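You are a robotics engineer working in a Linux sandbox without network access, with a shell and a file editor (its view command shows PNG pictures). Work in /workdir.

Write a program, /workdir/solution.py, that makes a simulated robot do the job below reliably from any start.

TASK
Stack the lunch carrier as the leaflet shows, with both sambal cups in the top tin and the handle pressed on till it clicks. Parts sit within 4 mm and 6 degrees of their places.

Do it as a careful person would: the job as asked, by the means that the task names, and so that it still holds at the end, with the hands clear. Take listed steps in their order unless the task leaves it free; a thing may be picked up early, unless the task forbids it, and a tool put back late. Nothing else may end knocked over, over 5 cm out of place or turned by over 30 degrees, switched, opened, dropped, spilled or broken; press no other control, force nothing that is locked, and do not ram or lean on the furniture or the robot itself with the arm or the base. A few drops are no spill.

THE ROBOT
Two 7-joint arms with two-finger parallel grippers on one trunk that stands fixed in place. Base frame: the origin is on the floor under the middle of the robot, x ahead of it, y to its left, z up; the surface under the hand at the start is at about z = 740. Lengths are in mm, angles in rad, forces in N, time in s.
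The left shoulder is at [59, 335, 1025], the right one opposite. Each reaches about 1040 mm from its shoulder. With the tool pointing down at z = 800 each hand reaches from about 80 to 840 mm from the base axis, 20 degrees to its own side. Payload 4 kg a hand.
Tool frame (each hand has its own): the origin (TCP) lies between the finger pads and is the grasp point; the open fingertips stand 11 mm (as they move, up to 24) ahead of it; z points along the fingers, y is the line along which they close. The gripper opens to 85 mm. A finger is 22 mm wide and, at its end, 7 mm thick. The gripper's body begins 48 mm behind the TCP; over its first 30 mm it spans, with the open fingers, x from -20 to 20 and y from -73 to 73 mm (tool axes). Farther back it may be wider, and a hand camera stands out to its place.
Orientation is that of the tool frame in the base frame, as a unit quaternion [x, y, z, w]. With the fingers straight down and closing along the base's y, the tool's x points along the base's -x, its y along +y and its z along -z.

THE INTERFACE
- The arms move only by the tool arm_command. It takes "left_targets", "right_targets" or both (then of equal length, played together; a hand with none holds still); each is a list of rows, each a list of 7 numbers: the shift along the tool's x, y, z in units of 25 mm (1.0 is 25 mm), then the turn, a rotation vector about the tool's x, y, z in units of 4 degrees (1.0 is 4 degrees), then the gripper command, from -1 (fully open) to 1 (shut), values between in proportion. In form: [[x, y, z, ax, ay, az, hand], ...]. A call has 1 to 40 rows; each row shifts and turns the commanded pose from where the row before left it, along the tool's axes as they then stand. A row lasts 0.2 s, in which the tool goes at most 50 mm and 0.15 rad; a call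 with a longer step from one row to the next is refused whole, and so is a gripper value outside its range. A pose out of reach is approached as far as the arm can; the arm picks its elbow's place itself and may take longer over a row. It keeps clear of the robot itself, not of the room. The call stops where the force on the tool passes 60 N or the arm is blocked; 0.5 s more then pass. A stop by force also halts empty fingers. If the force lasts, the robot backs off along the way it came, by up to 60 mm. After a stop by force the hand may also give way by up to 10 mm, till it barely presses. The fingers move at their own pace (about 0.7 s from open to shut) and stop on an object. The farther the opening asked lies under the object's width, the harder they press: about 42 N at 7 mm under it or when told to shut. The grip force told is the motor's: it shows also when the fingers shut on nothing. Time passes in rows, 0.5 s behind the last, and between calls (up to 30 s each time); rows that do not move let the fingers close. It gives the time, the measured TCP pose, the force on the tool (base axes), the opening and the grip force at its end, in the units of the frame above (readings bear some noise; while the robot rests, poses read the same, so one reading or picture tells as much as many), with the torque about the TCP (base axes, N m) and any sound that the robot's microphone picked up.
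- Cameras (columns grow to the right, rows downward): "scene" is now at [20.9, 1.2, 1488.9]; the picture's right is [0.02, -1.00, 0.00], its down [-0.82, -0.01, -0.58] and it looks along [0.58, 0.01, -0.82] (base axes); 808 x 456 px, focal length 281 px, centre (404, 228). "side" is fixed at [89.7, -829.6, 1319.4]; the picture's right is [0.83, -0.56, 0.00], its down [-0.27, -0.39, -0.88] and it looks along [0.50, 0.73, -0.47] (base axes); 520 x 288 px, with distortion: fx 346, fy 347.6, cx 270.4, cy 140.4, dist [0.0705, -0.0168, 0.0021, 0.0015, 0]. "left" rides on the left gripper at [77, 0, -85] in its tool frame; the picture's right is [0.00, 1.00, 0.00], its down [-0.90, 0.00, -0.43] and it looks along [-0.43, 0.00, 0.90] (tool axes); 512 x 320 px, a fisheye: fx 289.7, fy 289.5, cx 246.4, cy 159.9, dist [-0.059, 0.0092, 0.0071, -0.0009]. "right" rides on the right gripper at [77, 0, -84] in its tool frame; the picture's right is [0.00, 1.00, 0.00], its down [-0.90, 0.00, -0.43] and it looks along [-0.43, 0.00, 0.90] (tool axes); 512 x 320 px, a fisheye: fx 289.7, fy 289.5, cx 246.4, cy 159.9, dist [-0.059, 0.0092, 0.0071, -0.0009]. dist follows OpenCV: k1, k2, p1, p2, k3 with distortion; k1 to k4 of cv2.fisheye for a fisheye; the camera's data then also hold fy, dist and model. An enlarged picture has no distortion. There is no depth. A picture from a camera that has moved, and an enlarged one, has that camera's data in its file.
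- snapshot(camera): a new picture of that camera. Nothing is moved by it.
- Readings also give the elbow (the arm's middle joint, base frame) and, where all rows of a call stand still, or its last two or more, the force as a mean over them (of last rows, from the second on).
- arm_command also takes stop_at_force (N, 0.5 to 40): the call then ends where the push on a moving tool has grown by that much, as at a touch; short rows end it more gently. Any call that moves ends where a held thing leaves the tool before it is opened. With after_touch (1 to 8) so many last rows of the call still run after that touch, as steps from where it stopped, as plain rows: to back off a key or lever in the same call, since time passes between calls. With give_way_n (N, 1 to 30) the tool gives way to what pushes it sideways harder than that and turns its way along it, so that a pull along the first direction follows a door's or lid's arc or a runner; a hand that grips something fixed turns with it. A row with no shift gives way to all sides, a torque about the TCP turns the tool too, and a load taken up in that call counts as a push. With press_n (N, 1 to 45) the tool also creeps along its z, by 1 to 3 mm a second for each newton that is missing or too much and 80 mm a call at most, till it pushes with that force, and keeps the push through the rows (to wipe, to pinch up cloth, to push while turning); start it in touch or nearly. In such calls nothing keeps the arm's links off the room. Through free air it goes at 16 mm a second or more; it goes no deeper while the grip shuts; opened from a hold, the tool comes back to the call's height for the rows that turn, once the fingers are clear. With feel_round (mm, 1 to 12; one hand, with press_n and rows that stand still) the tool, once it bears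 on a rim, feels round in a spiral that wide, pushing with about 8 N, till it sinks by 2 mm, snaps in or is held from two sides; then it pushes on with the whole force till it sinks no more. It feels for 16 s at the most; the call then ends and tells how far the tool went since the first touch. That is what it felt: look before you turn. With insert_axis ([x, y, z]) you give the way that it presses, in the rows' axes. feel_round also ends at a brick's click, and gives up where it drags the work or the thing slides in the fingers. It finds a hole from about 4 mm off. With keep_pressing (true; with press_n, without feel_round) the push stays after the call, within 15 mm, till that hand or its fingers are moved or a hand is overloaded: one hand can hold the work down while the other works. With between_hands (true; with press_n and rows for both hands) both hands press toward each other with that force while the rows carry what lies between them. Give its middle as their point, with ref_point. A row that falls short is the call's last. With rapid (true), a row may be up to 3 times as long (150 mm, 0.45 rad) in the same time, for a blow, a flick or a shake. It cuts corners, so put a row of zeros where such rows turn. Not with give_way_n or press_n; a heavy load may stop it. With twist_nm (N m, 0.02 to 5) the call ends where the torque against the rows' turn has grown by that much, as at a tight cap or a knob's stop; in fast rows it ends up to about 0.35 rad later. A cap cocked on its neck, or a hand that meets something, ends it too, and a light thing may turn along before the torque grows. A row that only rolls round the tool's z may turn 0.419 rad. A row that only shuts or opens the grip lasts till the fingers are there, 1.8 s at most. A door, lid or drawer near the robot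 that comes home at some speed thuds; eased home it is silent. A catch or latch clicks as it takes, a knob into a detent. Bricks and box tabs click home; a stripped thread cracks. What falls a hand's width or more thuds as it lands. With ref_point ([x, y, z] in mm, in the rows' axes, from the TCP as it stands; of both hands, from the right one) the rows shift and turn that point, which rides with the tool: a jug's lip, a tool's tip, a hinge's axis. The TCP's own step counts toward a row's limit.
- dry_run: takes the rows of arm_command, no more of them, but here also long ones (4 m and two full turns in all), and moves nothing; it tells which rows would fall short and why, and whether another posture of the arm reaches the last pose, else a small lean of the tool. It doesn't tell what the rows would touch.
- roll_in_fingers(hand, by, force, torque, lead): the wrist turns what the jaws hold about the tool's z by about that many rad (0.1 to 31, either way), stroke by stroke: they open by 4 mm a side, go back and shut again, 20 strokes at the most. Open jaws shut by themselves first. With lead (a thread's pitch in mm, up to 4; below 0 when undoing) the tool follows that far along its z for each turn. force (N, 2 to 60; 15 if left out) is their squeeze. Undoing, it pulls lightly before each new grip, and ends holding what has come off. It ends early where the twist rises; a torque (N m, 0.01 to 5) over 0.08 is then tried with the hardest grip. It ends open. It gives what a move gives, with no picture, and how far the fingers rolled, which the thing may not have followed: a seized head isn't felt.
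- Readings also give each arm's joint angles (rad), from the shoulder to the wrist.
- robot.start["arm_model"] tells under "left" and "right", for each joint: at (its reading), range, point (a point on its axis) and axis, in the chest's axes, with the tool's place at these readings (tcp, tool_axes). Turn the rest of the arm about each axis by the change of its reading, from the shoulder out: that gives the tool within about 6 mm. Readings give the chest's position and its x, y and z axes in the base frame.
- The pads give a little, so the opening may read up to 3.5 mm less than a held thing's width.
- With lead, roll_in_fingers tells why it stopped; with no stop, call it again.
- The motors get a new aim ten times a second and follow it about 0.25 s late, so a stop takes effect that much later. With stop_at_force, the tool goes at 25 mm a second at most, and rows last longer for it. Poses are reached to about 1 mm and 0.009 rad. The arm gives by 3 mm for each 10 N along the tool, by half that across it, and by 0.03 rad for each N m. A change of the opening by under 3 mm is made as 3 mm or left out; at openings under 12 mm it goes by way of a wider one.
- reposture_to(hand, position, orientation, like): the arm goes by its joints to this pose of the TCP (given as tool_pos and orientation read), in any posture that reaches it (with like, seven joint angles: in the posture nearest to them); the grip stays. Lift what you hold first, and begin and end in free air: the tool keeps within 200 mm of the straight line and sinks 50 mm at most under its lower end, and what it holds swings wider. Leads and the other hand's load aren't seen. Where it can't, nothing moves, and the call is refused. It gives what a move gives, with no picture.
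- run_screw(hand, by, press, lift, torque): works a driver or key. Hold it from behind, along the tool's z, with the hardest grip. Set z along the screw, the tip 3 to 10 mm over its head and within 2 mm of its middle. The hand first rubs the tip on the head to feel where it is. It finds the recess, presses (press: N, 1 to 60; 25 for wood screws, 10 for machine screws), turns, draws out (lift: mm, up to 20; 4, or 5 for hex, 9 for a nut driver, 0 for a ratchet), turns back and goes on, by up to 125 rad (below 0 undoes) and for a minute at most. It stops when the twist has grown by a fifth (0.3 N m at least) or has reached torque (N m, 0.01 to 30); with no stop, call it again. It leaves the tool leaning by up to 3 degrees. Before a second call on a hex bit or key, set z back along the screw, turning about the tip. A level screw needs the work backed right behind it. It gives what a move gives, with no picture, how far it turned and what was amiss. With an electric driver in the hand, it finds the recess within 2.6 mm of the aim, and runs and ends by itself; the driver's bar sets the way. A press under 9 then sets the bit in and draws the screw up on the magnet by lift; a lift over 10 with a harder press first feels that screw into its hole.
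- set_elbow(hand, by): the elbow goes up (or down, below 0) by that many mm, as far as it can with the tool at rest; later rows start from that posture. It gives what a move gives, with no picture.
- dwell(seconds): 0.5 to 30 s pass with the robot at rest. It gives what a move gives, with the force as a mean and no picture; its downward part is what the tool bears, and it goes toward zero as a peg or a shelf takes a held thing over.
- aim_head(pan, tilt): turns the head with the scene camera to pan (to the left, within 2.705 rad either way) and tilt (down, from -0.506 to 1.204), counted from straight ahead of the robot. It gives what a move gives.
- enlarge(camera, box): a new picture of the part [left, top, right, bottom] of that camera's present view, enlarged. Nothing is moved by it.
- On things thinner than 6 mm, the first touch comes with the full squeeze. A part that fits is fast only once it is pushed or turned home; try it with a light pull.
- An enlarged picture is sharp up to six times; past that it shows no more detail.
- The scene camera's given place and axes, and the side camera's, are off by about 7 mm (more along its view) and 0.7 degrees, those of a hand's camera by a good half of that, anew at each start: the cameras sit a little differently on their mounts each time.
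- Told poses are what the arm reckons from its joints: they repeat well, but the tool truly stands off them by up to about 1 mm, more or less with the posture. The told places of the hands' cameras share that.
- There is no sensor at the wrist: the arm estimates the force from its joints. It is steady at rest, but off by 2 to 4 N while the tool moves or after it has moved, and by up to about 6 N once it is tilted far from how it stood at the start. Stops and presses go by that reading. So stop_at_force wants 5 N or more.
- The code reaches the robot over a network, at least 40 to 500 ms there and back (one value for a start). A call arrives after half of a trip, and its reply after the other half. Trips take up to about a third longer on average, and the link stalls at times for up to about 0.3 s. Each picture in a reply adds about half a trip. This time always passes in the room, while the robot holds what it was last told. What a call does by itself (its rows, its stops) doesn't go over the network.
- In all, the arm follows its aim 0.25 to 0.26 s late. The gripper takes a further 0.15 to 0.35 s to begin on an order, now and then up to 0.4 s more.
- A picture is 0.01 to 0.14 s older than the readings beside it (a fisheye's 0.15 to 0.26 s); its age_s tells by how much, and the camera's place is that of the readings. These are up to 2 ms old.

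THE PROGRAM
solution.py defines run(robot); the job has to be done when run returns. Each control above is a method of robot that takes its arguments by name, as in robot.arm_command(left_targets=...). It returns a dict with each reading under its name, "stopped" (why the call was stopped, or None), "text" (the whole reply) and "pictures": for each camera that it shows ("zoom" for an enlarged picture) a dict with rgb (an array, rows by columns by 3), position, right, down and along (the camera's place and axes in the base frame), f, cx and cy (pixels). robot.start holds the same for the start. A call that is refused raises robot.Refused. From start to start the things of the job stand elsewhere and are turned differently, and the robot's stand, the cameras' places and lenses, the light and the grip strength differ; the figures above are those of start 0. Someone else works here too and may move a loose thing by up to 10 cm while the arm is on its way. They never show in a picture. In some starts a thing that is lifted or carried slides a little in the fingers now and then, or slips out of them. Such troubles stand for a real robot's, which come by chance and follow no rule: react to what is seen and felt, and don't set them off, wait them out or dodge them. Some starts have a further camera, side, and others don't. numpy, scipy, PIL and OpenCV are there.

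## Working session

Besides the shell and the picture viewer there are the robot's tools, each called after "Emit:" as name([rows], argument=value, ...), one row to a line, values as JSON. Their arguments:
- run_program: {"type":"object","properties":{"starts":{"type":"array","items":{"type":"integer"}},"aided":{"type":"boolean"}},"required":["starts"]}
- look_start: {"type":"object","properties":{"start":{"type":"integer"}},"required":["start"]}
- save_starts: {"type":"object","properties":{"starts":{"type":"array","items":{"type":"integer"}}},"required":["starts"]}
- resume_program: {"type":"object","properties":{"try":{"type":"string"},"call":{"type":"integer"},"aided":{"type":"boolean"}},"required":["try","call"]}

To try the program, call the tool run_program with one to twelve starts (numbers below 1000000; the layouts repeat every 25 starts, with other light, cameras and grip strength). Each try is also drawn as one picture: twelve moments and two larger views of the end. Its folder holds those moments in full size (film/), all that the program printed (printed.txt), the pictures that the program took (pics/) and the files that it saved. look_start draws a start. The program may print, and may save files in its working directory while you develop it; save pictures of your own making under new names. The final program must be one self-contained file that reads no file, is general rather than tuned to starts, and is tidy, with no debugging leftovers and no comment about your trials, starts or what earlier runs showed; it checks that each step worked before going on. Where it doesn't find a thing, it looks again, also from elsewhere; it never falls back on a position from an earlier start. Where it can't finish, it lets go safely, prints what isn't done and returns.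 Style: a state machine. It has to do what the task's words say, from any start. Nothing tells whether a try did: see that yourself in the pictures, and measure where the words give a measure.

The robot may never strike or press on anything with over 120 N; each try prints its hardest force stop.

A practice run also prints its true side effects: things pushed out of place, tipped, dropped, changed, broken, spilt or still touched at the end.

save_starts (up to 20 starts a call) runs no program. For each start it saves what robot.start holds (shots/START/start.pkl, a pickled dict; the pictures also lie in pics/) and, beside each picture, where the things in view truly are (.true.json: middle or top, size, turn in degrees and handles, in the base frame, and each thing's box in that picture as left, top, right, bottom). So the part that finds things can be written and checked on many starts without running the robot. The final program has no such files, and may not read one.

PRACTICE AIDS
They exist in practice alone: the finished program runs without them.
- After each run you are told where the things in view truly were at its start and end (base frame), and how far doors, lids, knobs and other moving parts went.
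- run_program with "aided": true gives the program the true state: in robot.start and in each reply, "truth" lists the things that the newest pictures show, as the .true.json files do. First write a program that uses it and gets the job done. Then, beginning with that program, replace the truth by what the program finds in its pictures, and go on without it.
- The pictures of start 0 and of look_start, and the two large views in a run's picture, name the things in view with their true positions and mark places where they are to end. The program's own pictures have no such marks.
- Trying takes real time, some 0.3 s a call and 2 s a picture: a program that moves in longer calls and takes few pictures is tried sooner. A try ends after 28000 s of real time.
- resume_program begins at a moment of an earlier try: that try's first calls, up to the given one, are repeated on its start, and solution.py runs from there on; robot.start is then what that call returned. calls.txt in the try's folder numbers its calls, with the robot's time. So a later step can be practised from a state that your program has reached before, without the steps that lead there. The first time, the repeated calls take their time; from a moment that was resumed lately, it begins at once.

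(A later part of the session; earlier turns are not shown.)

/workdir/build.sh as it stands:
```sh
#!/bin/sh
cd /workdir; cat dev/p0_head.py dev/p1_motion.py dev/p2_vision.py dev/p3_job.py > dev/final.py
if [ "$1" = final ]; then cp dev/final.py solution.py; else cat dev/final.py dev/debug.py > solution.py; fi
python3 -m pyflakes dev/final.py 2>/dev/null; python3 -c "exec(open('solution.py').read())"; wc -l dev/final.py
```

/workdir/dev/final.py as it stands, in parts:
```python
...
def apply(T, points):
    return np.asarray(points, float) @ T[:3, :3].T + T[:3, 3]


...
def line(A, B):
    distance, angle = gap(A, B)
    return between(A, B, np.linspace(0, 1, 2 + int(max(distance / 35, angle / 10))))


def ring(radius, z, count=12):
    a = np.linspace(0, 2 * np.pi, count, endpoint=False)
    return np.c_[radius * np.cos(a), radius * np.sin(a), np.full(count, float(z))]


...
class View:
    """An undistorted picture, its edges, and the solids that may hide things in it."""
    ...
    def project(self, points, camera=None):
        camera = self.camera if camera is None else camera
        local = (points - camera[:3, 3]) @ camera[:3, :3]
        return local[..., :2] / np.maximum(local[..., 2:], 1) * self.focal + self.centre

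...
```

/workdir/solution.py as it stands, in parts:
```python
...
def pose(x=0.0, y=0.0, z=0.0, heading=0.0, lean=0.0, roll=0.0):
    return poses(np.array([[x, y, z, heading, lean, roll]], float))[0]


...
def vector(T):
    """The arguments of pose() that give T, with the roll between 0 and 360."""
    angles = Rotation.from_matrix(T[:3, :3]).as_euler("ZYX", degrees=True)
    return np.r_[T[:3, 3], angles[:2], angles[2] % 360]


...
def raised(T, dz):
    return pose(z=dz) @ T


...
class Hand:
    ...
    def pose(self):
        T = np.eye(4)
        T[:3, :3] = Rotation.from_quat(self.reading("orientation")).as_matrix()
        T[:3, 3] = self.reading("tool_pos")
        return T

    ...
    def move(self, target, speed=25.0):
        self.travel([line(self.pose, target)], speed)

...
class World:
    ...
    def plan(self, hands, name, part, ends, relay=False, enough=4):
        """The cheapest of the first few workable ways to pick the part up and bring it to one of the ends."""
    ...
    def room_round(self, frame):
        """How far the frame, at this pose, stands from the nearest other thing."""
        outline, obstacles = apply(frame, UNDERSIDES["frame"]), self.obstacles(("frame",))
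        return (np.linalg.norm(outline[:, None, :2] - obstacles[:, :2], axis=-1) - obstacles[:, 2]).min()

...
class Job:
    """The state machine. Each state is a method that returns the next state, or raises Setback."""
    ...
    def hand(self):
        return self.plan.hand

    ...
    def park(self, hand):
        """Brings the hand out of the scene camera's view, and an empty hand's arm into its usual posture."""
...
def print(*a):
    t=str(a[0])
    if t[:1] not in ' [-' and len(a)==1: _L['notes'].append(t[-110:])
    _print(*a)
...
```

Emit:
resume_program(try="034_start1035", call=305, aided=true)

```text
start 1035: the program ran to its end; ended at 609 s after 13 calls; force stops 0; side effects: none; picture: runs/036_start1035/film.png
truly, at the start (base frame, mm): lunch carrier frame middle [704.0, -54.0, 863.0], turned 98.0 degrees; green lunch tin middle [655.0, -226.0, 763.0], turned 175.0 degrees; yellow lunch tin middle [547.0, 360.0, 763.0], turned 95.0 degrees; blue lunch tin middle [474.0, -211.0, 763.0], turned 107.0 degrees; pink lunch tin middle [706.0, 108.0, 763.0], turned -177.0 degrees; cream lunch tin middle [516.0, 178.0, 763.0], turned -100.0 degrees; sambal cup middle [762.0, -486.0, 753.0], turned 130.0 degrees; sambal cup middle [659.0, -440.0, 753.0], turned 119.0 degrees; lunch carrier lid middle [485.0, -408.0, 756.0], turned 104.0 degrees; lunch carrier handle middle [690.0, 319.0, 749.0], turned 91.0 degrees
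truly, at the end (base frame, mm): lunch carrier frame middle [632.0, -74.0, 863.0], turned 104.0 degrees; green lunch tin middle [631.0, -75.0, 767.0], turned 104.0 degrees; yellow lunch tin middle [632.0, -74.0, 958.0], turned 105.0 degrees; blue lunch tin middle [634.0, -77.0, 1004.0], turned 103.0 degrees; pink lunch tin middle [706.0, 108.0, 763.0], turned -177.0 degrees; cream lunch tin middle [516.0, 178.0, 763.0], turned -100.0 degrees; sambal cup middle [640.0, -116.0, 1002.0], turned 163.0 degrees; sambal cup middle [659.0, -440.0, 753.0], turned 119.0 degrees; lunch carrier lid middle [485.0, -408.0, 756.0], turned 104.0 degrees; lunch carrier handle middle [690.0, 319.0, 749.0], turned 91.0 degrees
es
Not done: green, yellow, blue, pink, cream, cup 1, cup 2, lid, handle
----------------------------------------------------------------------------------------------------------------------------------------------------------------------------------------------------------------------------------------------------------------------------------------------------------------------------------------------------------------------------------------------------------------------------------------------------------------------------------------------------------------------------------------------------------------------------------------------------------------------------------------------------------------------------------------------------------------------------------------------------------------------------------------------------------------------------------------------------------------------------------------------------------------------------------------------------------------------------------------------------------------------------------------------------------------------------------------------------------------------------------------------------------------------------------------------------------------------------------------------------------------------------------------------------------------------------------------------------------------------------------------------------------------------------------------------------------------------------------------------------------------------------------------------------------------------------------------------------------------------------------------------------------------------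------------------------------------------------------------------------------------------------------------------------------------------------------------------------------------------------------------------------------------------------------------------------------------------------------
t 609 calls 11
green, survey: the left arm fell short by 180 mm and 0 degrees
green, survey: the left arm fell short by 180 mm and 0 degrees
green, survey: the left arm fell short by 180 mm and 0 degrees
green, survey: the left arm fell short by 180 mm and 0 degrees
green, survey: the left arm fell short by 180 mm and 0 degrees
green, survey: the left arm fell short by 180 mm and 0 degrees
green, finish: the left arm fell short by 180 mm and 0 degrees
Not done: green, yellow, blue, pink, cream, cup 1, cup 2, lid, handle
```

View /workdir/runs/035_start1035/film.png

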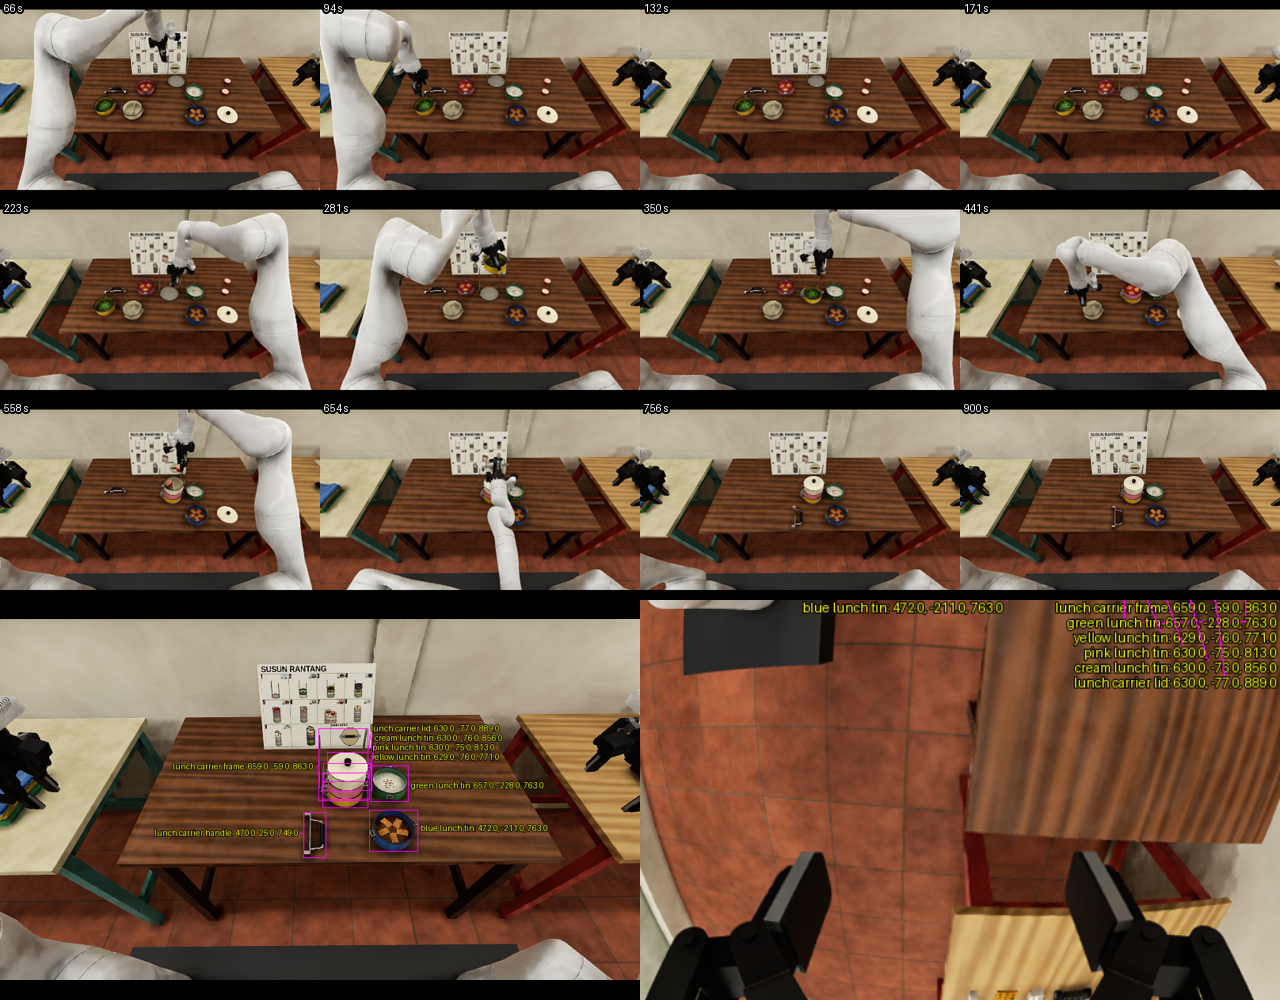

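```bash
cd /workdir; head -24 runs/035_start1035/printed.txt | cut -c1-150; echo ....; head -14 runs/036_start1035/printed.txt | cut -c1-200; echo ....; paste <(head -70 runs/034_start1035/calls.txt) <(head -70 runs/035_start1035/calls.txt) <(head -70 runs/036_start1035/calls.txt) | awk 'NR%4==0'; sed -n '303,308p' runs/036_start1035/calls.txt; sed -n '320,325p' runs/035_start1035/calls.txt
```

```text
[711s #2] handle survey
      heard thud
      seen 1 of 2 missing set()
[717s #6] handle choose
      plan left relay 1.5 lean -1.0 end [470.   0. 748.   0.]
[717s #6] handle look
      fit#8 handle s14.0 sup 0.79 d [-4.2  0.5 10.9  0.  -0.3  0. ] err [-48.3   9.9   0.1] -0.1
      fit#10 handle s4.0 sup 0.74 d [-0.4 -0.3  0.1  0.   0.1  0. ] err [-48.4  10.3  -0.1] 0.1
[729s #10] handle take
      fit#15 handle s2.0 sup 0.69 d [-0.2 -0.2  0.9  0.2  0.   0.8] err [-48.4  10.4  -1. ] 0.1
      fit#15 handle s4.0 sup 0.69 d [-0.2 -0.2  0.9  0.1  0.   0.8] err [-48.4  10.4  -1.1] 0.1
      fit#15 handle s10.0 sup 0.68 d [-0.2 -0.2  0.9  0.1  0.   0.9] err [-48.3  10.5  -1.1] 0.0
      fit#15 handle s18.0 sup 0.70 d [-0.2 -0.2  0.9  0.1  0.   0.9] err [-48.4  10.4  -1.1] 0.1
[736s #15] handle carry
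[742s #16] handle set_down
      fit#17 handle s2.0 sup 0.51 d [-1.3 -2.6  1.1 -1.7  0.8  2.6] err [ -1.3 -50.    1.2] 1.0
      fit#17 handle s4.0 sup 0.81 d [-1.5 -6.3  0.9  2.5  0.3  4.2] err [ -1.5 -49.6  -2.5] 0.3
      fit#17 handle s10.0 sup 0.80 d [-1.5 -6.3  0.9  2.5  0.3  4.2] err [ -1.5 -49.6  -2.5] 0.3
      fit#17 handle s18.0 sup 0.82 d [-1.5 -6.3  0.8  2.4  0.2  4.2] err [ -1.5 -49.6  -2.5] 0.2
[750s #21] handle survey
      seen 1 of 2 missing set()
[756s #24] handle choose
      plan left  0.4 lean 0.0 end [ 659.   -59.  1026.5  102. ]
[756s #24] handle look
....
green, _begin: the left arm fell short by 16 mm and 0 degrees
[601s #2] green recover
[601s #2] green survey
green, survey: the left arm fell short by 177 mm and 0 degrees
[602s #3] green recover
[602s #3] green survey
green, survey: the left arm fell short by 180 mm and 0 degrees
[603s #4] green recover
[603s #4] green survey
green, survey: the left arm fell short by 180 mm and 0 degrees
[604s #5] green recover
[604s #5] green survey
green, survey: the left arm fell short by 180 mm and 0 degrees
[605s #6] green recover
....
4 9.2 s snapshot	4 9.2 s snapshot	4 9.2 s snapshot
8 20.6 s enlarge	8 20.6 s enlarge	8 20.6 s enlarge
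12 31.6 s enlarge	12 31.6 s enlarge	12 31.6 s enlarge
16 46.9 s arm_command	16 46.9 s arm_command	16 46.9 s arm_command
20 58.8 s arm_command	20 58.8 s arm_command	20 58.8 s arm_command
24 71.3 s arm_command	24 71.3 s arm_command	24 71.3 s arm_command
28 72.7 s snapshot	28 72.7 s snapshot	28 72.7 s snapshot
32 83.6 s enlarge	32 83.6 s enlarge	32 83.6 s enlarge
36 94.3 s enlarge	36 94.3 s enlarge	36 94.3 s enlarge
40 109.6 s arm_command	40 109.6 s arm_command	40 109.6 s arm_command
44 121.6 s arm_command	44 121.6 s arm_command	44 121.6 s arm_command
48 132.4 s enlarge	48 132.4 s enlarge	48 132.4 s enlarge
52 151.6 s arm_command	52 151.6 s arm_command	52 151.6 s arm_command
56 160.5 s arm_command	56 160.5 s arm_command	56 160.5 s arm_command
60 171.4 s arm_command	60 171.4 s arm_command	60 171.4 s arm_command
64 182.8 s enlarge	64 182.8 s enlarge	64 182.8 s enlarge
68 195.2 s arm_command	68 195.2 s arm_command	68 195.2 s arm_command
303 596.2 s arm_command
304 598.4 s arm_command
305 598.4 s enlarge
306 598.5 s snapshot
307 598.6 s snapshot
308 600.0 s arm_command
320 704.4 s arm_command
321 705.6 s arm_command
322 709.7 s arm_command
323 709.8 s snapshot
324 709.9 s snapshot
325 711.0 s aim_head
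```

```bash
cd /workdir && cat > dev/x9.py <<'E'


# ---- EXPERIMENT: the robot first parks the frame far out; the first press is skipped; the first click is ignored
_X=dict(out=0,press=0)
_ch=Job.choose
def choose(self):
    w=self.world
    if not _X['out'] and not w.stacked and self.held is None:
        _X['out']=1
        for h in self.hands: self.park(h)
        for d,a in itertools.product((100,80,60),(0,25,-25,50,-50)):
            F=pose(d*np.cos(np.radians(a)),d*np.sin(np.radians(a)))@w.frame
            if w.room_round(F)>8 and (p:=w.plan(self.hands,'frame',w.frame,[F],relay=True)):
                print('X: frame out to',vector(F).round()); self.plan=p; return self.take_frame
    return _ch(self)
Job.choose=choose
_pr=Job.press
def press(self):
    _X['press']+=1
    if _X['press']==1 and not self.link.clicked:
        print('X: press skipped'); self.hand.move(raised(self.hand.pose,2),2); return self.release
    r=_pr(self)
    if _X['press']<=2: print('X: click ignored'); self.link.clicked=False; _X['press']=2
    return r
Job.press=press
E
./build.sh && cat dev/x9.py >> solution.py
```

```text
1999 dev/final.py
```

Emit:
run_program(starts=[139,141,126,140])

```text
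start 139: the program ran to its end; ended at 788 s after 361 calls; force stops 0; side effects: none; picture: runs/037_start139/film.png
truly, at the start (base frame, mm): lunch carrier frame middle [699.0, -90.0, 863.0], turned -2.0 degrees; green lunch tin middle [766.0, -456.0, 763.0], turned -92.0 degrees; yellow lunch tin middle [518.0, 228.0, 763.0], turned 28.0 degrees; blue lunch tin middle [518.0, -278.0, 763.0], turned -126.0 degrees; pink lunch tin middle [711.0, 223.0, 763.0], turned -170.0 degrees; cream lunch tin middle [468.0, -29.0, 763.0], turned -47.0 degrees; sambal cup middle [678.0, -214.0, 753.0], turned 28.0 degrees; sambal cup middle [649.0, -392.0, 753.0], turned 87.0 degrees; lunch carrier lid middle [513.0, -567.0, 756.0], turned -108.0 degrees; lunch carrier handle middle [751.0, 413.0, 749.0], turned -131.0 degrees
truly, at the end (base frame, mm): lunch carrier frame middle [709.0, 41.0, 863.0], turned -4.0 degrees; green lunch tin middle [709.0, 41.0, 767.0], turned -4.0 degrees; yellow lunch tin middle [709.0, 42.0, 809.0], turned -4.0 degrees; blue lunch tin middle [709.0, 42.0, 851.0], turned -4.0 degrees; pink lunch tin middle [708.0, 40.0, 893.0], turned 176.0 degrees; cream lunch tin middle [710.0, 40.0, 935.0], turned -4.0 degrees; sambal cup middle [740.0, 39.0, 932.0], turned 68.0 degrees; sambal cup middle [681.0, 43.0, 932.0], turned 82.0 degrees; lunch carrier lid middle [710.0, 39.0, 968.0], turned -97.0 degrees; lunch carrier handle middle [709.0, 41.0, 1003.0], turned -4.0 degrees
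ake
[733s #342] handle tug
[736s #344] handle press
      STOPPED stopped in row 21 (left hand): the arm was blocked; the commanded pose is now the measured one
      off [ 0.6 -1.4  0.5  0.4 -0.3 -4.9] F [1.  1.2 0.5] w 16.0
[778s #357] handle release
[782s #359] handle inspect
      fit#360 handle s3 sup 0.88 d [ 0.3 -1.   0.5  0.1  0.1 -0.9]
[782s #360] None finish
The lunch carrier is stacked and its handle is fast.
----------------------------------------------------------------------------------------------------------------------------------------------------------------------------------------------------------------------------------------------------------------------------------------------------------------------------------------------------------------------------------------------------------------------------------------------------------------------------------------------------------------------------------------------------------------------------------------------------------------------------------------------------------------------------------------------------------------------------------------------------------------------------------------------------------------------------------------------------------------------------------------------------------------------------------------------------------------------------------------------------------------------------------------------------------------------------------------------------------------------------------------------------------------------------------------------------------------------------------------------------------------------------------------------------------------------------------------------------------------------------------------------------------------------------------------------------------------------------------------------------------------------------------------------------------------------------------------------------------------------------------------------------------------------------------------------------------------------------------------------------------------------------------------------------------------------------------------------------------------------------------------------------------------------------------------------------------------------------
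t 788 calls 361
X: press skipped
handle, inspect: it has not clicked
X: click ignored
handle, inspect: it has not clicked
The lunch carrier is stacked and its handle is fast.

start 141: the program ran to its end; ended at 1068 s after 450 calls; force stops 0; side effects: none; picture: runs/037_start141/film.png
truly, at the start (base frame, mm): lunch carrier frame middle [687.0, 76.0, 863.0], turned -112.0 degrees; green lunch tin middle [698.0, -137.0, 763.0], turned -5.0 degrees; yellow lunch tin middle [449.0, 499.0, 763.0], turned -111.0 degrees; blue lunch tin middle [517.0, -162.0, 763.0], turned 115.0 degrees; pink lunch tin middle [448.0, 55.0, 763.0], turned -106.0 degrees; cream lunch tin middle [503.0, 298.0, 763.0], turned 100.0 degrees; sambal cup middle [836.0, -363.0, 753.0], turned 180.0 degrees; sambal cup middle [512.0, -398.0, 753.0], turned 61.0 degrees; lunch carrier lid middle [619.0, -331.0, 756.0], turned -180.0 degrees; lunch carrier handle middle [717.0, 435.0, 749.0], turned -32.0 degrees
truly, at the end (base frame, mm): lunch carrier frame middle [709.0, 152.0, 863.0], turned -128.0 degrees; green lunch tin middle [707.0, 152.0, 767.0], turned 52.0 degrees; yellow lunch tin middle [710.0, 152.0, 809.0], turned -128.0 degrees; blue lunch tin middle [709.0, 152.0, 851.0], turned -127.0 degrees; pink lunch tin middle [709.0, 152.0, 893.0], turned -128.0 degrees; cream lunch tin middle [708.0, 152.0, 935.0], turned 52.0 degrees; sambal cup middle [691.0, 130.0, 932.0], turned -173.0 degrees; sambal cup middle [726.0, 177.0, 932.0], turned -28.0 degrees; lunch carrier lid middle [707.0, 153.0, 968.0], turned -172.0 degrees; lunch carrier handle middle [709.0, 152.0, 1003.0], turned 52.0 degrees
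 -0.2  1.2]
[1062s #449] None finish
The lunch carrier is stacked and its handle is fast.
----------------------------------------------------------------------------------------------------------------------------------------------------------------------------------------------------------------------------------------------------------------------------------------------------------------------------------------------------------------------------------------------------------------------------------------------------------------------------------------------------------------------------------------------------------------------------------------------------------------------------------------------------------------------------------------------------------------------------------------------------------------------------------------------------------------------------------------------------------------------------------------------------------------------------------------------------------------------------------------------------------------------------------------------------------------------------------------------------------------------------------------------------------------------------------------------------------------------------------------------------------------------------------------------------------------------------------------------------------------------------------------------------------------------------------------------------------------------------------------------------------------------------------------------------------------------------------------------------------------------------------------------------------------------------------------------------------------------------------------------------------------------------------------------------------------------------------------------------------------------------------------------------------------------------------------------------------------------------
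t 1068 calls 450
rm was stopped in row 18 (left hand): the held thing left the tool; the commanded pose is now the measured one
rm was stopped in row 16 (left hand): the held thing left the tool; the commanded pose is now the measured one
rm was stopped in row 14 (left hand): the held thing left the tool; the commanded pose is now the measured one
X: press skipped
handle, inspect: it has not clicked
X: click ignored
handle, inspect: it has not clicked
The lunch carrier is stacked and its handle is fast.

start 126: the program ran to its end; ended at 926 s after 383 calls; force stops 0; side effects: none; picture: runs/037_start126/film.png
truly, at the start (base frame, mm): lunch carrier frame middle [671.0, -35.0, 863.0], turned -84.0 degrees; green lunch tin middle [759.0, -250.0, 763.0], turned -78.0 degrees; yellow lunch tin middle [589.0, 431.0, 763.0], turned -70.0 degrees; blue lunch tin middle [561.0, -223.0, 763.0], turned -74.0 degrees; pink lunch tin middle [735.0, 136.0, 763.0], turned -169.0 degrees; cream lunch tin middle [555.0, 150.0, 763.0], turned -96.0 degrees; sambal cup middle [868.0, -415.0, 753.0], turned 118.0 degrees; sambal cup middle [733.0, -569.0, 753.0], turned -16.0 degrees; lunch carrier lid middle [551.0, -413.0, 756.0], turned -54.0 degrees; lunch carrier handle middle [791.0, 295.0, 749.0], turned 20.0 degrees
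truly, at the end (base frame, mm): lunch carrier frame middle [632.0, -37.0, 863.0], turned -84.0 degrees; green lunch tin middle [632.0, -36.0, 767.0], turned -83.0 degrees; yellow lunch tin middle [632.0, -38.0, 809.0], turned -84.0 degrees; blue lunch tin middle [632.0, -37.0, 851.0], turned -83.0 degrees; pink lunch tin middle [632.0, -38.0, 893.0], turned 96.0 degrees; cream lunch tin middle [633.0, -38.0, 935.0], turned -84.0 degrees; sambal cup middle [629.0, -8.0, 932.0], turned -146.0 degrees; sambal cup middle [636.0, -66.0, 932.0], turned 80.0 degrees; lunch carrier lid middle [634.0, -38.0, 968.0], turned -167.0 degrees; lunch carrier handle middle [632.0, -37.0, 1003.0], turned 96.0 degrees
 row 22 (left hand): the arm was blocked (hand on something outside); the commanded pose is now the measured one
      off [ 0.2 -1.8 -0.6  0.9  0.5 -5.6] F [ 1.  -0.1  3.8] w 15.5
[914s #379] handle release
[918s #381] handle inspect
      fit#382 handle s3 sup 0.85 d [ 0.5 -1.5 -0.8  0.6  0.1 -0.8]
[918s #382] None finish
The lunch carrier is stacked and its handle is fast.
-----------------------------------------------------------------------------------------------------------------------------------------------------------------------------------------------------------------------------------------------------------------------------------------------------------------------------------------------------------------------------------------------------------------------------------------------------------------------------------------------------------------------------------------------------------------------------------------------------------------------------------------------------------------------------------------------------------------------------------------------------------------------------------------------------------------------------------------------------------------------------------------------------------------------------------------------------------------------------------------------------------------------------------------------------------------------------------------------------------------------------------------------------------------------------------------------------------------------------------------------------------------------------------------------------------------------------------------------------------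-----------------------------------------------------------------------------------------------------------------------------------------------------------------------------------------------------------------------------------------------------------------------------------------------------------------------------------------------------------------------------------------------------------------------------------------------------------------------------------------------------------------------------------------------------------------------------------------------------------------
t 925 calls 383
pink, look: it is not where it was last seen
X: press skipped
handle, inspect: it has not clicked
X: click ignored
handle, inspect: it has not clicked
The lunch carrier is stacked and its handle is fast.

start 140: the program ran to its end; ended at 997 s after 383 calls; force stops 0; side effects: none; picture: runs/037_start140/film.png
truly, at the start (base frame, mm): lunch carrier frame middle [655.0, 0.0, 863.0], turned 8.0 degrees; green lunch tin middle [693.0, -226.0, 763.0], turned -89.0 degrees; yellow lunch tin middle [477.0, 334.0, 763.0], turned 80.0 degrees; blue lunch tin middle [498.0, -204.0, 763.0], turned 71.0 degrees; pink lunch tin middle [689.0, 210.0, 763.0], turned 51.0 degrees; cream lunch tin middle [472.0, 88.0, 763.0], turned 90.0 degrees; sambal cup middle [759.0, -379.0, 753.0], turned -88.0 degrees; sambal cup middle [848.0, -504.0, 753.0], turned 18.0 degrees; lunch carrier lid middle [581.0, -496.0, 756.0], turned -51.0 degrees; lunch carrier handle middle [816.0, 406.0, 749.0], turned 34.0 degrees
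truly, at the end (base frame, mm): lunch carrier frame middle [693.0, -23.0, 863.0], turned 8.0 degrees; green lunch tin middle [692.0, -22.0, 767.0], turned 7.0 degrees; yellow lunch tin middle [693.0, -24.0, 809.0], turned 7.0 degrees; blue lunch tin middle [694.0, -24.0, 851.0], turned -172.0 degrees; pink lunch tin middle [693.0, -24.0, 893.0], turned 8.0 degrees; cream lunch tin middle [694.0, -23.0, 935.0], turned -172.0 degrees; sambal cup middle [723.0, -19.0, 932.0], turned -80.0 degrees; sambal cup middle [666.0, -27.0, 932.0], turned 25.0 degrees; lunch carrier lid middle [694.0, -24.0, 968.0], turned -28.0 degrees; lunch carrier handle middle [693.0, -23.0, 1003.0], turned 8.0 degrees
   STOPPED stopped in row 22 (left hand): the arm was blocked (hand on something outside); the commanded pose is now the measured one
      off [-0.  -3.2  2.6 -0.1 -0.4 -5.4] F [-2.6  2.3  5.1] w 15.6
[985s #379] handle release
[989s #381] handle inspect
      fit#382 handle s3 sup 0.87 d [ 0.2 -1.7  2.7  0.3  0.1 -0.5]
[989s #382] None finish
The lunch carrier is stacked and its handle is fast.
---------------------------------------------------------------------------------------------------------------------------------------------------------------------------------------------------------------------------------------------------------------------------------------------------------------------------------------------------------------------------------------------------------------------------------------------------------------------------------------------------------------------------------------------------------------------------------------------------------------------------------------------------------------------------------------------------------------------------------------------------------------------------------------------------------------------------------------------------------------------------------------------------------------------------------------------------------------------------------------------------------------------------------------------------------------------------------------------------------------------------------------------------------------------------------------------------------------------------------------------------------------------------------------------------------------------------------------------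-------------------------------------------------------------------------------------------------------------------------------------------------------------------------------------------------------------------------------------------------------------------------------------------------------------------------------------------------------------------------------------------------------------------------------------------------------------------------------------------------------------------------------------------------------------------------------------------------------------------------------
t 996 calls 383
X: press skipped
handle, inspect: it sits 4.2 mm and 1 degrees off its place
X: click ignored
handle, inspect: it has not clicked
The lunch carrier is stacked and its handle is fast.
```

```bash
cd /workdir; for s in 139 141 126 140; do echo "== $s"; grep -A1 "X: frame\|take_frame\|move_frame" runs/037_start$s/printed.txt | grep -v "^--" | cut -c1-110; grep -v "^ \|^\[\|^-" runs/037_start$s/printed.txt | cut -c1-140 | head -12; awk '/handle seat/{f=1} f' runs/037_start$s/printed.txt | grep -v "fit#\|seen" | cut -c1-130 | grep "tug\|press\|heard\|STOP\|X:\|seat" ; done; python3 - <<'E'
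import pickle,numpy as np
for s,a0,a1 in ((139,338,359),(140,360,381)):
  st,c=pickle.load(open(f'runs/037_start{s}/calls.pkl','rb')); print(s)
  for i in range(a0,a1):
    k,a,r=c[i-1]
    if k=='arm_command':
        print(i,len(a.get('left_targets',[])),{q:v for q,v in a.items() if 'targets' not in q},np.round(r['left_tool_pos'],1),r['left_contact_force'],r['left_torque'],r['left_grip_width'],r.get('heard'),(r.get('stopped') or '')[:60])
E
```

```text
== 139
X: frame out to [762. -11. 740.  -2.   0.   0.]
[74s #26] green take_frame
      fit#28 frame s3 sup 0.77 d [ 1.6 -3.1  0.   0.   0.   0. ]
[93s #32] green move_frame
[104s #36] green survey
X: frame out to [762. -11. 740.  -2.   0.   0.]
X: press skipped
handle, inspect: it has not clicked
X: click ignored
handle, inspect: it has not clicked
The lunch carrier is stacked and its handle is fast.
t 788 calls 361
X: press skipped
handle, inspect: it has not clicked
X: click ignored
handle, inspect: it has not clicked
The lunch carrier is stacked and its handle is fast.
[633s #297] handle seat
X: press skipped
[674s #313] handle tug
[686s #322] handle seat
[688s #323] handle press
      heard snap
X: click ignored
[733s #342] handle tug
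[736s #344] handle press
      STOPPED stopped in row 21 (left hand): the arm was blocked; the commanded pose is now the measured one
X: press skipped
X: click ignored
== 141
X: frame out to [751. 153. 740.  69.   0.   0.]
[69s #25] green take_frame
      fit#27 frame s3 sup 0.94 d [ 0.2 -0.1  0.   0.   0.   0. ]
[89s #31] green move_frame
[98s #35] green survey
X: frame out to [751. 153. 740.  69.   0.   0.]
green, carry: the left arm was stopped in row 18 (left hand): the held thing left the tool; the commanded pose is now the measured one
cup 1, carry: the left arm was stopped in row 16 (left hand): the held thing left the tool; the commanded pose is now the measured one
cup 1, carry: the left arm was stopped in row 14 (left hand): the held thing left the tool; the commanded pose is now the measured one
X: press skipped
handle, inspect: it has not clicked
X: click ignored
handle, inspect: it has not clicked
The lunch carrier is stacked and its handle is fast.
t 1068 calls 450
rm was stopped in row 18 (left hand): the held thing left the tool; the commanded pose is now the measured one
rm was stopped in row 16 (left hand): the held thing left the tool; the commanded pose is now the measured one
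[918s #389] handle seat
X: press skipped
[955s #404] handle tug
[967s #413] handle seat
[969s #414] handle press
      heard snap
X: click ignored
[1011s #431] handle tug
[1014s #433] handle press
      STOPPED stopped in row 22 (left hand): the arm was blocked (hand on something outside); the commanded pose is now the measur
X: press skipped
X: click ignored
== 126
X: frame out to [772. -35. 740.  96.   0.   0.]
[72s #25] green take_frame
      fit#27 frame s3 sup 0.89 d [1.2 0.4 0.  0.  0.  0. ]
[93s #31] green move_frame
[104s #35] green survey
[127s #41] green take_frame
      fit#43 frame s3 sup 0.92 d [ 0.4 -0.3  0.   0.   0.   0. ]
[145s #47] green move_frame
[155s #51] green survey
X: frame out to [772. -35. 740.  96.   0.   0.]
pink, look: it is not where it was last seen
X: press skipped
handle, inspect: it has not clicked
X: click ignored
handle, inspect: it has not clicked
The lunch carrier is stacked and its handle is fast.
t 925 calls 383
pink, look: it is not where it was last seen
X: press skipped
handle, inspect: it has not clicked
X: click ignored
[759s #319] handle seat
X: press skipped
[801s #335] handle tug
[814s #344] handle seat
[816s #345] handle press
      heard snap
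X: click ignored
[860s #362] handle tug
[863s #364] handle press
      STOPPED stopped in row 22 (left hand): the arm was blocked (hand on something outside); the commanded pose is now the measur
X: press skipped
X: click ignored
== 140
X: frame out to [755.  -2. 740.   8.   0.   0.]
[80s #26] green take_frame
      fit#28 frame s3 sup 0.89 d [-0.5 -1.3  0.   0.   0.   0. ]
[103s #32] green move_frame
[114s #36] green survey
[139s #42] green take_frame
      fit#44 frame s3 sup 0.92 d [-0.9 -0.2  0.   0.   0.   0. ]
[156s #48] green move_frame
[166s #52] green survey
X: frame out to [755.  -2. 740.   8.   0.   0.]
X: press skipped
handle, inspect: it sits 4.2 mm and 1 degrees off its place
X: click ignored
handle, inspect: it has not clicked
The lunch carrier is stacked and its handle is fast.
t 996 calls 383
X: press skipped
handle, inspect: it sits 4.2 mm and 1 degrees off its place
X: click ignored
handle, inspect: it has not clicked
The lunch carrier is stacked and its handle is fast.
[799s #313] handle seat
X: press skipped
[839s #328] handle tug
[853s #337] handle seat
[857s #338] handle press
      heard snap
X: click ignored
[926s #362] handle tug
[930s #364] handle press
      STOPPED stopped in row 22 (left hand): the arm was blocked (hand on something outside); the commanded pose is now the measur
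X: press skipped
X: click ignored
139
338 7 {} [ 712.2  126.5 1022.2] [4.1, 2.2, -1.5] [-0.15, 0.07, -0.52] 32.5 None 
340 2 {} [ 713.2  128.  1021.4] [4.3, 0.5, -1.7] [-0.26, 0.05, -0.55] 32.5 None 
341 18 {'stop_at_force': 7} [ 708.1   58.4 1026.4] [2.7, 2.3, -2.8] [-0.42, -0.01, -0.41] 32.5 None 
342 1 {} [ 708.1   58.3 1025.2] [2.3, 1.0, -4.1] [-0.2, -0.04, -0.42] 15.6 None 
343 16 {'stop_at_force': 7} [ 708.2   58.4 1025.2] [1.9, 1.7, -1.9] [-0.13, -0.05, -0.49] 15.6 None stopped in row 4 (left hand): the force on the tool changed 
344 2 {} [ 708.2   58.4 1025.1] [2.6, 0.9, -1.9] [-0.15, 0.0, -0.5] 15.6 None 
345 10 {} [ 708.1   58.3 1024.9] [2.5, 1.7, 10.4] [-0.33, 0.23, -0.44] 15.6 None 
346 7 {} [ 708.2   58.2 1025. ] [2.9, 1.0, 0.5] [-0.54, 0.02, -0.45] 15.6 None 
347 11 {} [ 708.1   58.2 1024.8] [2.5, 2.0, 15.8] [-0.43, 0.28, -0.45] 16.0 None 
348 8 {} [ 708.2   58.2 1025. ] [3.0, 0.9, 0.7] [-0.53, 0.01, -0.47] 15.6 None 
349 13 {} [ 708.2   58.1 1024.7] [2.2, 2.2, 23.0] [-0.54, 0.36, -0.44] 16.0 None 
350 10 {} [ 708.2   58.2 1025. ] [3.2, 0.9, 0.8] [-0.56, 0.01, -0.48] 15.6 None 
351 15 {} [ 708.2   57.9 1024.5] [2.3, 1.6, 30.0] [-0.63, 0.45, -0.38] 16.0 None 
352 12 {} [ 708.2   58.  1025. ] [3.2, 0.5, 0.1] [-0.67, 0.0, -0.52] 15.6 None 
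353 17 {} [ 708.2   57.8 1024.3] [1.7, 1.7, 35.9] [-0.82, 0.54, -0.39] 16.0 None 
354 14 {} [ 708.2   58.  1025. ] [3.0, 0.8, 0.3] [-0.68, 0.03, -0.5] 15.6 None 
355 19 {} [ 708.2   57.6 1024.2] [1.1, 2.2, 42.3] [-0.96, 0.65, -0.38] 16.0 None 
356 16 {} [ 708.2   57.9 1025. ] [3.4, 1.1, 0.3] [-0.67, 0.02, -0.54] 15.6 None 
357 21 {} [ 708.3   57.4 1024.1] [1.0, 1.2, 0.5] [-0.49, 0.3, -0.46] 16.0 None stopped in row 21 (left hand): the arm was blocked; the comm
358 1 {} [ 709.1   57.4 1024.5] [3.7, 0.5, 0.1] [-0.4, -0.05, -0.5] 31.9 None 
140
360 2 {} [ 680.3   61.1 1022. ] [1.2, -0.3, 4.6] [1.2, 0.23, -0.18] 32.4 None 
361 18 {'stop_at_force': 7} [ 688.8   -8.3 1027.7] [0.6, 0.4, 4.2] [0.96, 0.23, -0.12] 32.4 None 
362 1 {} [ 689.3   -8.2 1027.5] [-0.7, -0.6, 4.6] [1.0, 0.31, -0.04] 15.6 None 
363 16 {'stop_at_force': 7} [ 689.2   -8.  1027.5] [-1.2, -0.1, 3.4] [1.06, 0.33, -0.05] 15.6 None stopped in row 5 (left hand): the force on the tool changed 
364 2 {} [ 689.3   -8.1 1027.5] [-0.8, 1.6, 3.8] [1.04, 0.29, -0.13] 15.6 None 
365 10 {} [ 689.3   -8.4 1027.3] [-1.0, 3.4, 12.4] [0.88, 0.33, -0.1] 15.6 None 
366 7 {} [ 689.3   -8.3 1027.4] [0.3, 0.5, 3.9] [0.71, 0.11, -0.09] 15.6 None 
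367 11 {} [ 689.3   -8.4 1027.2] [-0.8, 2.2, 18.8] [0.8, 0.41, -0.07] 15.6 None 
368 8 {} [ 689.3   -8.3 1027.4] [0.2, 0.1, 4.3] [0.69, 0.16, -0.09] 15.6 None 
369 13 {} [ 689.3   -8.2 1026.9] [-1.2, 2.7, 24.5] [0.7, 0.44, -0.04] 15.6 None 
370 10 {} [ 689.2   -8.  1027.2] [0.6, -0.2, 4.4] [0.68, 0.1, -0.08] 15.6 None 
371 14 {} [ 689.4   -8.4 1026.7] [-1.9, 3.8, 30.2] [0.63, 0.53, 0.02] 16.1 None 
372 11 {} [ 689.3   -8.1 1027.2] [0.5, 0.2, 4.2] [0.7, 0.13, -0.06] 15.6 None 
373 16 {} [ 689.5   -8.7 1026.6] [-2.8, 5.1, 37.1] [0.41, 0.51, 0.1] 16.1 None 
374 13 {} [ 689.3   -8.2 1027.2] [0.3, 0.8, 4.2] [0.66, 0.12, -0.02] 15.6 None 
375 18 {} [ 689.5   -9.1 1026.6] [-2.8, 4.9, 42.7] [0.38, 0.65, 0.09] 16.1 None 
376 15 {} [ 689.3   -8.4 1027.3] [0.4, -0.1, 4.8] [0.67, 0.19, -0.06] 15.6 None 
377 20 {} [ 689.5   -9.3 1026.3] [-2.7, 5.7, 47.8] [0.28, 0.62, 0.02] 16.1 None 
378 17 {} [ 689.6   -8.6 1027.3] [1.2, 0.2, 4.6] [0.66, 0.1, -0.12] 15.6 None 
379 22 {} [ 689.8   -9.3 1026.6] [-2.6, 2.3, 5.1] [0.58, 0.39, 0.01] 15.6 None stopped in row 22 (left hand): the arm was blocked (hand on 
380 1 {} [ 690.7   -9.5 1028.9] [0.0, -1.7, 8.9] [1.1, 0.12, -0.16] 31.9 None 
```

View /workdir/runs/037_start139/film.png

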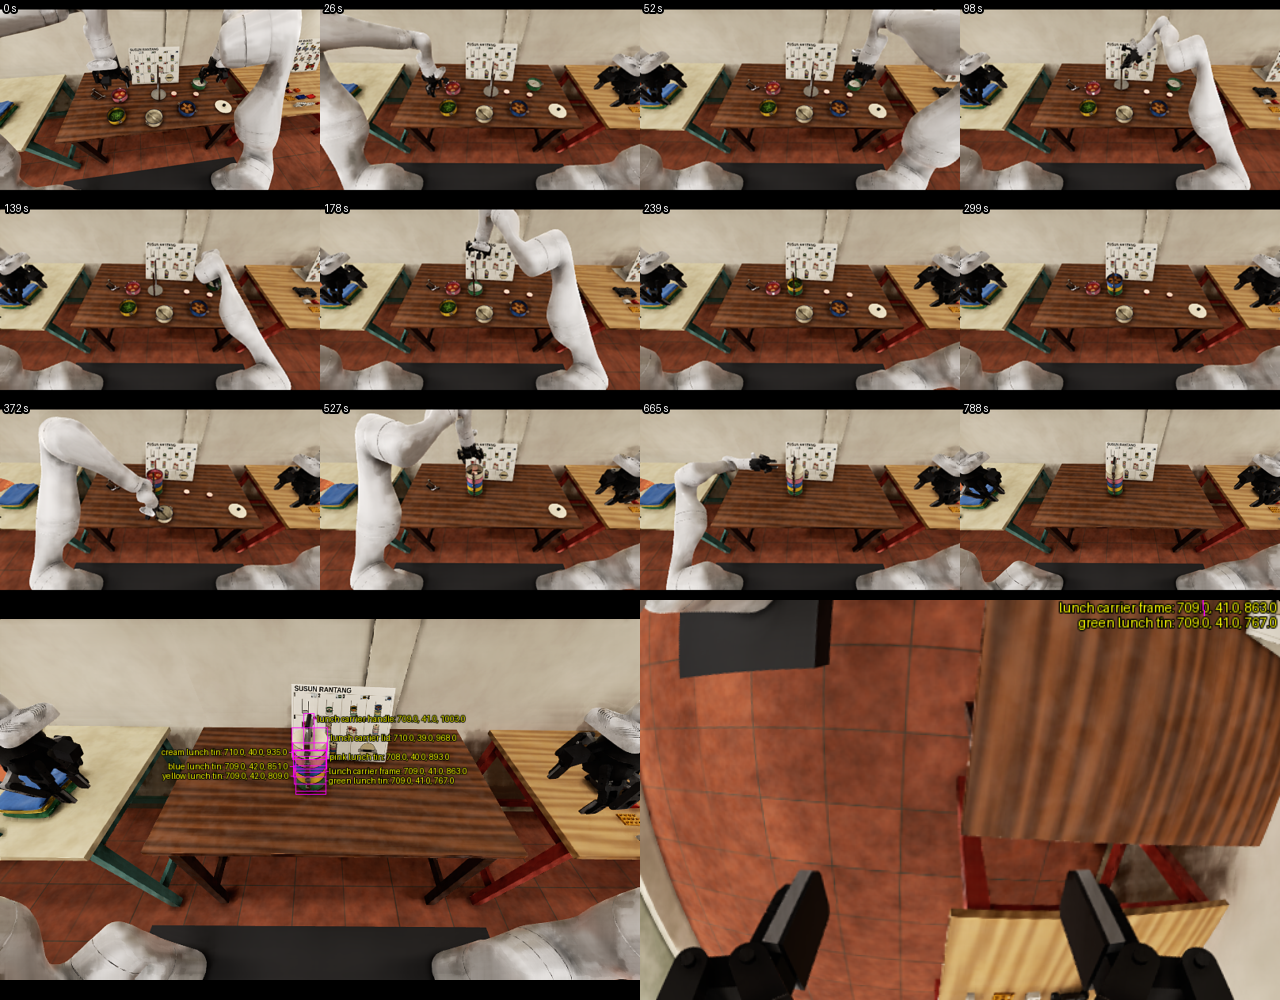

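```bash
cd /workdir && sed -n '/X: frame/,/yellow look/p' runs/037_start139/printed.txt | cut -c1-120 | head -60; for s in 141 126 140; do grep -A5 "move_frame" runs/037_start$s/printed.txt | grep "fit#" | cut -c1-100; done
```

```text
X: frame out to [762. -11. 740.  -2.   0.   0.]
[74s #26] green take_frame
      fit#28 frame s3 sup 0.77 d [ 1.6 -3.1  0.   0.   0.   0. ]
[93s #32] green move_frame
[104s #36] green survey
      seen 10 of 10 missing set()
[108s #39] green measure
      fit#41 frame s5 sup 0.93 d [-0.9 -3.7 -1.3 -0.2  0.   0. ]
      fit#41 frame s1.2 sup 0.92 d [ 0.  -0.2 -1.4 -0.   0.   0. ]
      scene [ 0.07  0.74  0.66 -0.45 -0.13 -0.45]
[121s #41] green choose
      plan right  1.4 lean 27.0 end [708.5  38.9 790.  176.1]
[126s #42] green look
      fit#44 tin s14.0 sup 0.89 d [-2.7 -1.2 -0.7  0.2  0.   0. ]
      fit#46 tin s4.0 sup 0.97 d [-0.5 -0.2  0.   0.   0.   0. ]
[134s #46] green take
      fit#51 tin s2 sup 0.96 d [ 2.1  0.3  0.4  2.  -0.2 -0.2]
[141s #51] green carry
[147s #52] green align
      fit#54 tin s2 sup 0.97 d [ 0.6  0.2 -0.1  0.3 -0.1 -0.2]
      fit#54 frame s4 sup 0.83 d [-0.2  1.6  0.2  0.   0.   0. ]
      fit#54 frame s3 sup 1.00 d [ 0.4 -0.3  0.   0.   0.   0. ]
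      off [  -0.1    0.1 -105.7    0.     0.2    0.3] F [-0.1  2.4 -2.4] w 4.4
[148s #55] green thread
      fit#61 tin s2 sup 0.93 d [ 0.5  0.   0.4 -0.3 -0.   0.2]
      off [  -0.5   -0.7 -153.9    0.    -0.    -0. ] F [ 1.8  0.3 -1.9] w 4.4
[157s #61] green seat
      off [-0.2 -0.3 -0.3  0.  -0.2 -0. ] F [-0.4  1.2 -0.4] w 4.4
[170s #65] green pull_nearer
[170s #65] green release
[174s #67] green inspect
      fit#69 tin s5 sup 0.97 d [-1.5 -0.3  0.  -0.3  0.   0. ]
      fit#69 frame s1.2 sup 0.88 d [ 1.5  1.2 -1.9  0.   0.   0. ]
      fit#69 tin s3 sup 0.99 d [-1.8 -1.2  1.6  0.1  1.2 -0.4]
[178s #69] yellow survey
      seen 9 of 9 missing set()
[183s #72] yellow choose
      plan left  1.3 lean 20.0 end [708.8  41.  832.  175.9]
[183s #72] yellow look
      fit#40 frame s5 sup 0.95 d [ 0.3  2.4 -0.6  0.   0.   0. ]
      fit#40 frame s1.2 sup 0.97 d [-0.   0.2 -0.7  0.   0.   0. ]
      fit#40 frame s5 sup 0.95 d [-0.4  1.3 -1.2  3.8  0.   0. ]
      fit#40 frame s1.2 sup 0.94 d [-0.1  0.  -1.3 -0.   0.   0. ]
      fit#56 frame s5 sup 0.97 d [ 1.   1.7 -0.9  1.8  0.   0. ]
      fit#56 frame s1.2 sup 0.97 d [-0.   0.1 -1.1 -0.   0.   0. ]
      fit#41 frame s5 sup 0.89 d [-1.9 -1.1 -1.1  0.5  0.   0. ]
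      fit#41 frame s1.2 sup 0.91 d [-0.   0.3 -1.3 -0.1  0.   0. ]
      fit#57 frame s5 sup 0.86 d [-2.2 -0.9 -1.4  0.2  0.   0. ]
      fit#57 frame s1.2 sup 0.89 d [ 0.1  0.4 -1.5  0.1  0.   0. ]
```

```bash
cd /workdir && python3 - <<'E'
import pickle,numpy as np
st,c=pickle.load(open('runs/037_start139/calls.pkl','rb'))
for i in range(27,42):
    k,a,r=c[i-1]
    s='right'
    print(i,k,[q for q in a if 'targets' in q],r.get('time'),np.round(r.get(s+'_tool_pos',0),1),r.get(s+'_contact_force'),r.get(s+'_grip_width'),r.get('heard'),(r.get('stopped') or '')[:60])
E
ls runs/037_start139/film runs/037_start139/pics | head -50
```

```text
27 arm_command ['right_targets'] 85.9 [ 659.6 -204.9 1063.7] [0.3, -1.8, -2.5] 34.0 None 
28 enlarge [] None 0 None None None 
29 arm_command ['right_targets'] 88.2 [ 630.2  -96.8 1011.9] [1.3, -1.2, -2.5] 34.0 None 
30 arm_command ['right_targets'] 89.2 [ 631.   -96.8 1012.1] [0.0, -1.8, -2.4] 34.0 None 
31 arm_command ['right_targets'] 91.7 [630.6 -97.6 979.5] [0.4, -1.3, -0.8] 34.0 None 
32 arm_command ['right_targets'] 93.1 [630.4 -97.6 979.6] [-0.2, -1.8, -0.7] 2.9 None 
33 arm_command ['right_targets'] 98.1 [693.4 -17.4 994.8] [0.1, -0.4, -3.7] 2.9 None 
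34 arm_command ['right_targets'] 100.6 [693.5 -17.7 979.8] [0.0, -0.1, 0.2] 2.9 None 
35 arm_command ['right_targets'] 101.8 [693.9 -18.  977.7] [1.0, 0.5, -3.5] 34.0 None 
36 arm_command ['right_targets'] 103.8 [ 693.7  -17.7 1010.6] [0.3, -1.0, -2.8] 34.0 None 
37 arm_command ['right_targets'] 108.3 [ 340.1 -500.5 1119.4] [-1.3, 1.4, -1.6] 34.0 None 
38 enlarge [] None 0 None None None 
39 enlarge [] None 0 None None None 
40 arm_command ['right_targets'] 121.3 [ 670.2    6.7 1041.8] [0.3, 1.2, -0.2] 85.1 None 
41 enlarge [] None 0 None None None 
runs/037_start139/film:
00_0s.png
01_26s.png
02_52s.png
03_98s.png
04_139s.png
05_178s.png
06_239s.png
07_299s.png
08_372s.png
09_527s.png
10_665s.png
11_788s.png

runs/037_start139/pics:
000_left.json
000_left.png
000_right.json
000_right.png
000_scene.json
000_scene.png
000_side.json
000_side.png
007_scene.json
007_scene.png
008_zoom.json
008_zoom.png
009_zoom.json
009_zoom.png
012_zoom.json
012_zoom.png
015_zoom.json
015_zoom.png
018_zoom.json
018_zoom.png
022_zoom.json
022_zoom.png
025_zoom.json
025_zoom.png
028_zoom.json
028_zoom.png
032_zoom.json
032_zoom.png
035_zoom.json
035_zoom.png
036_zoom.json
036_zoom.png
039_zoom.json
039_zoom.png
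052_zoom.json
```

```bash
cd /workdir && python3 - <<'E'
import json,glob,numpy as np
from PIL import Image,ImageDraw
exec(open('dev/final.py').read())
ims=[]
for f in sorted(glob.glob('runs/037_start139/pics/0[45]*_zoom.json')):
    d=json.load(open(f)); print(f,np.round(d['position']),round(d['f']))
    if d['position'][2]>1400 and len(ims)<2:
        im=Image.open(f[:-4]+'png').convert('RGB'); d['rgb']=np.array(im); v=View(d); D=ImageDraw.Draw(im)
        for c,col in (((762,-11),'cyan'),((708.5,38.9),'magenta')):
            p=v.project(apply(pose(*c,747),ring(62,0,40))); D.line([tuple(q) for q in p]+[tuple(p[0])],fill=col)
        ims.append(im)
W=sum(i.width for i in ims); out=Image.new('RGB',(W,max(i.height for i in ims))); x=0
for i in ims: out.paste(i,(x,0)); x+=i.width
out.save('view/a.png'); print(out.size)
E
```

```text
runs/037_start139/pics/052_zoom.json [  25.    0. 1493.] 659
runs/037_start139/pics/053_zoom.json [  25.    0. 1493.] 659
runs/037_start139/pics/056_zoom.json [ 679.   49. 1147.] 417
(1616, 456)
```

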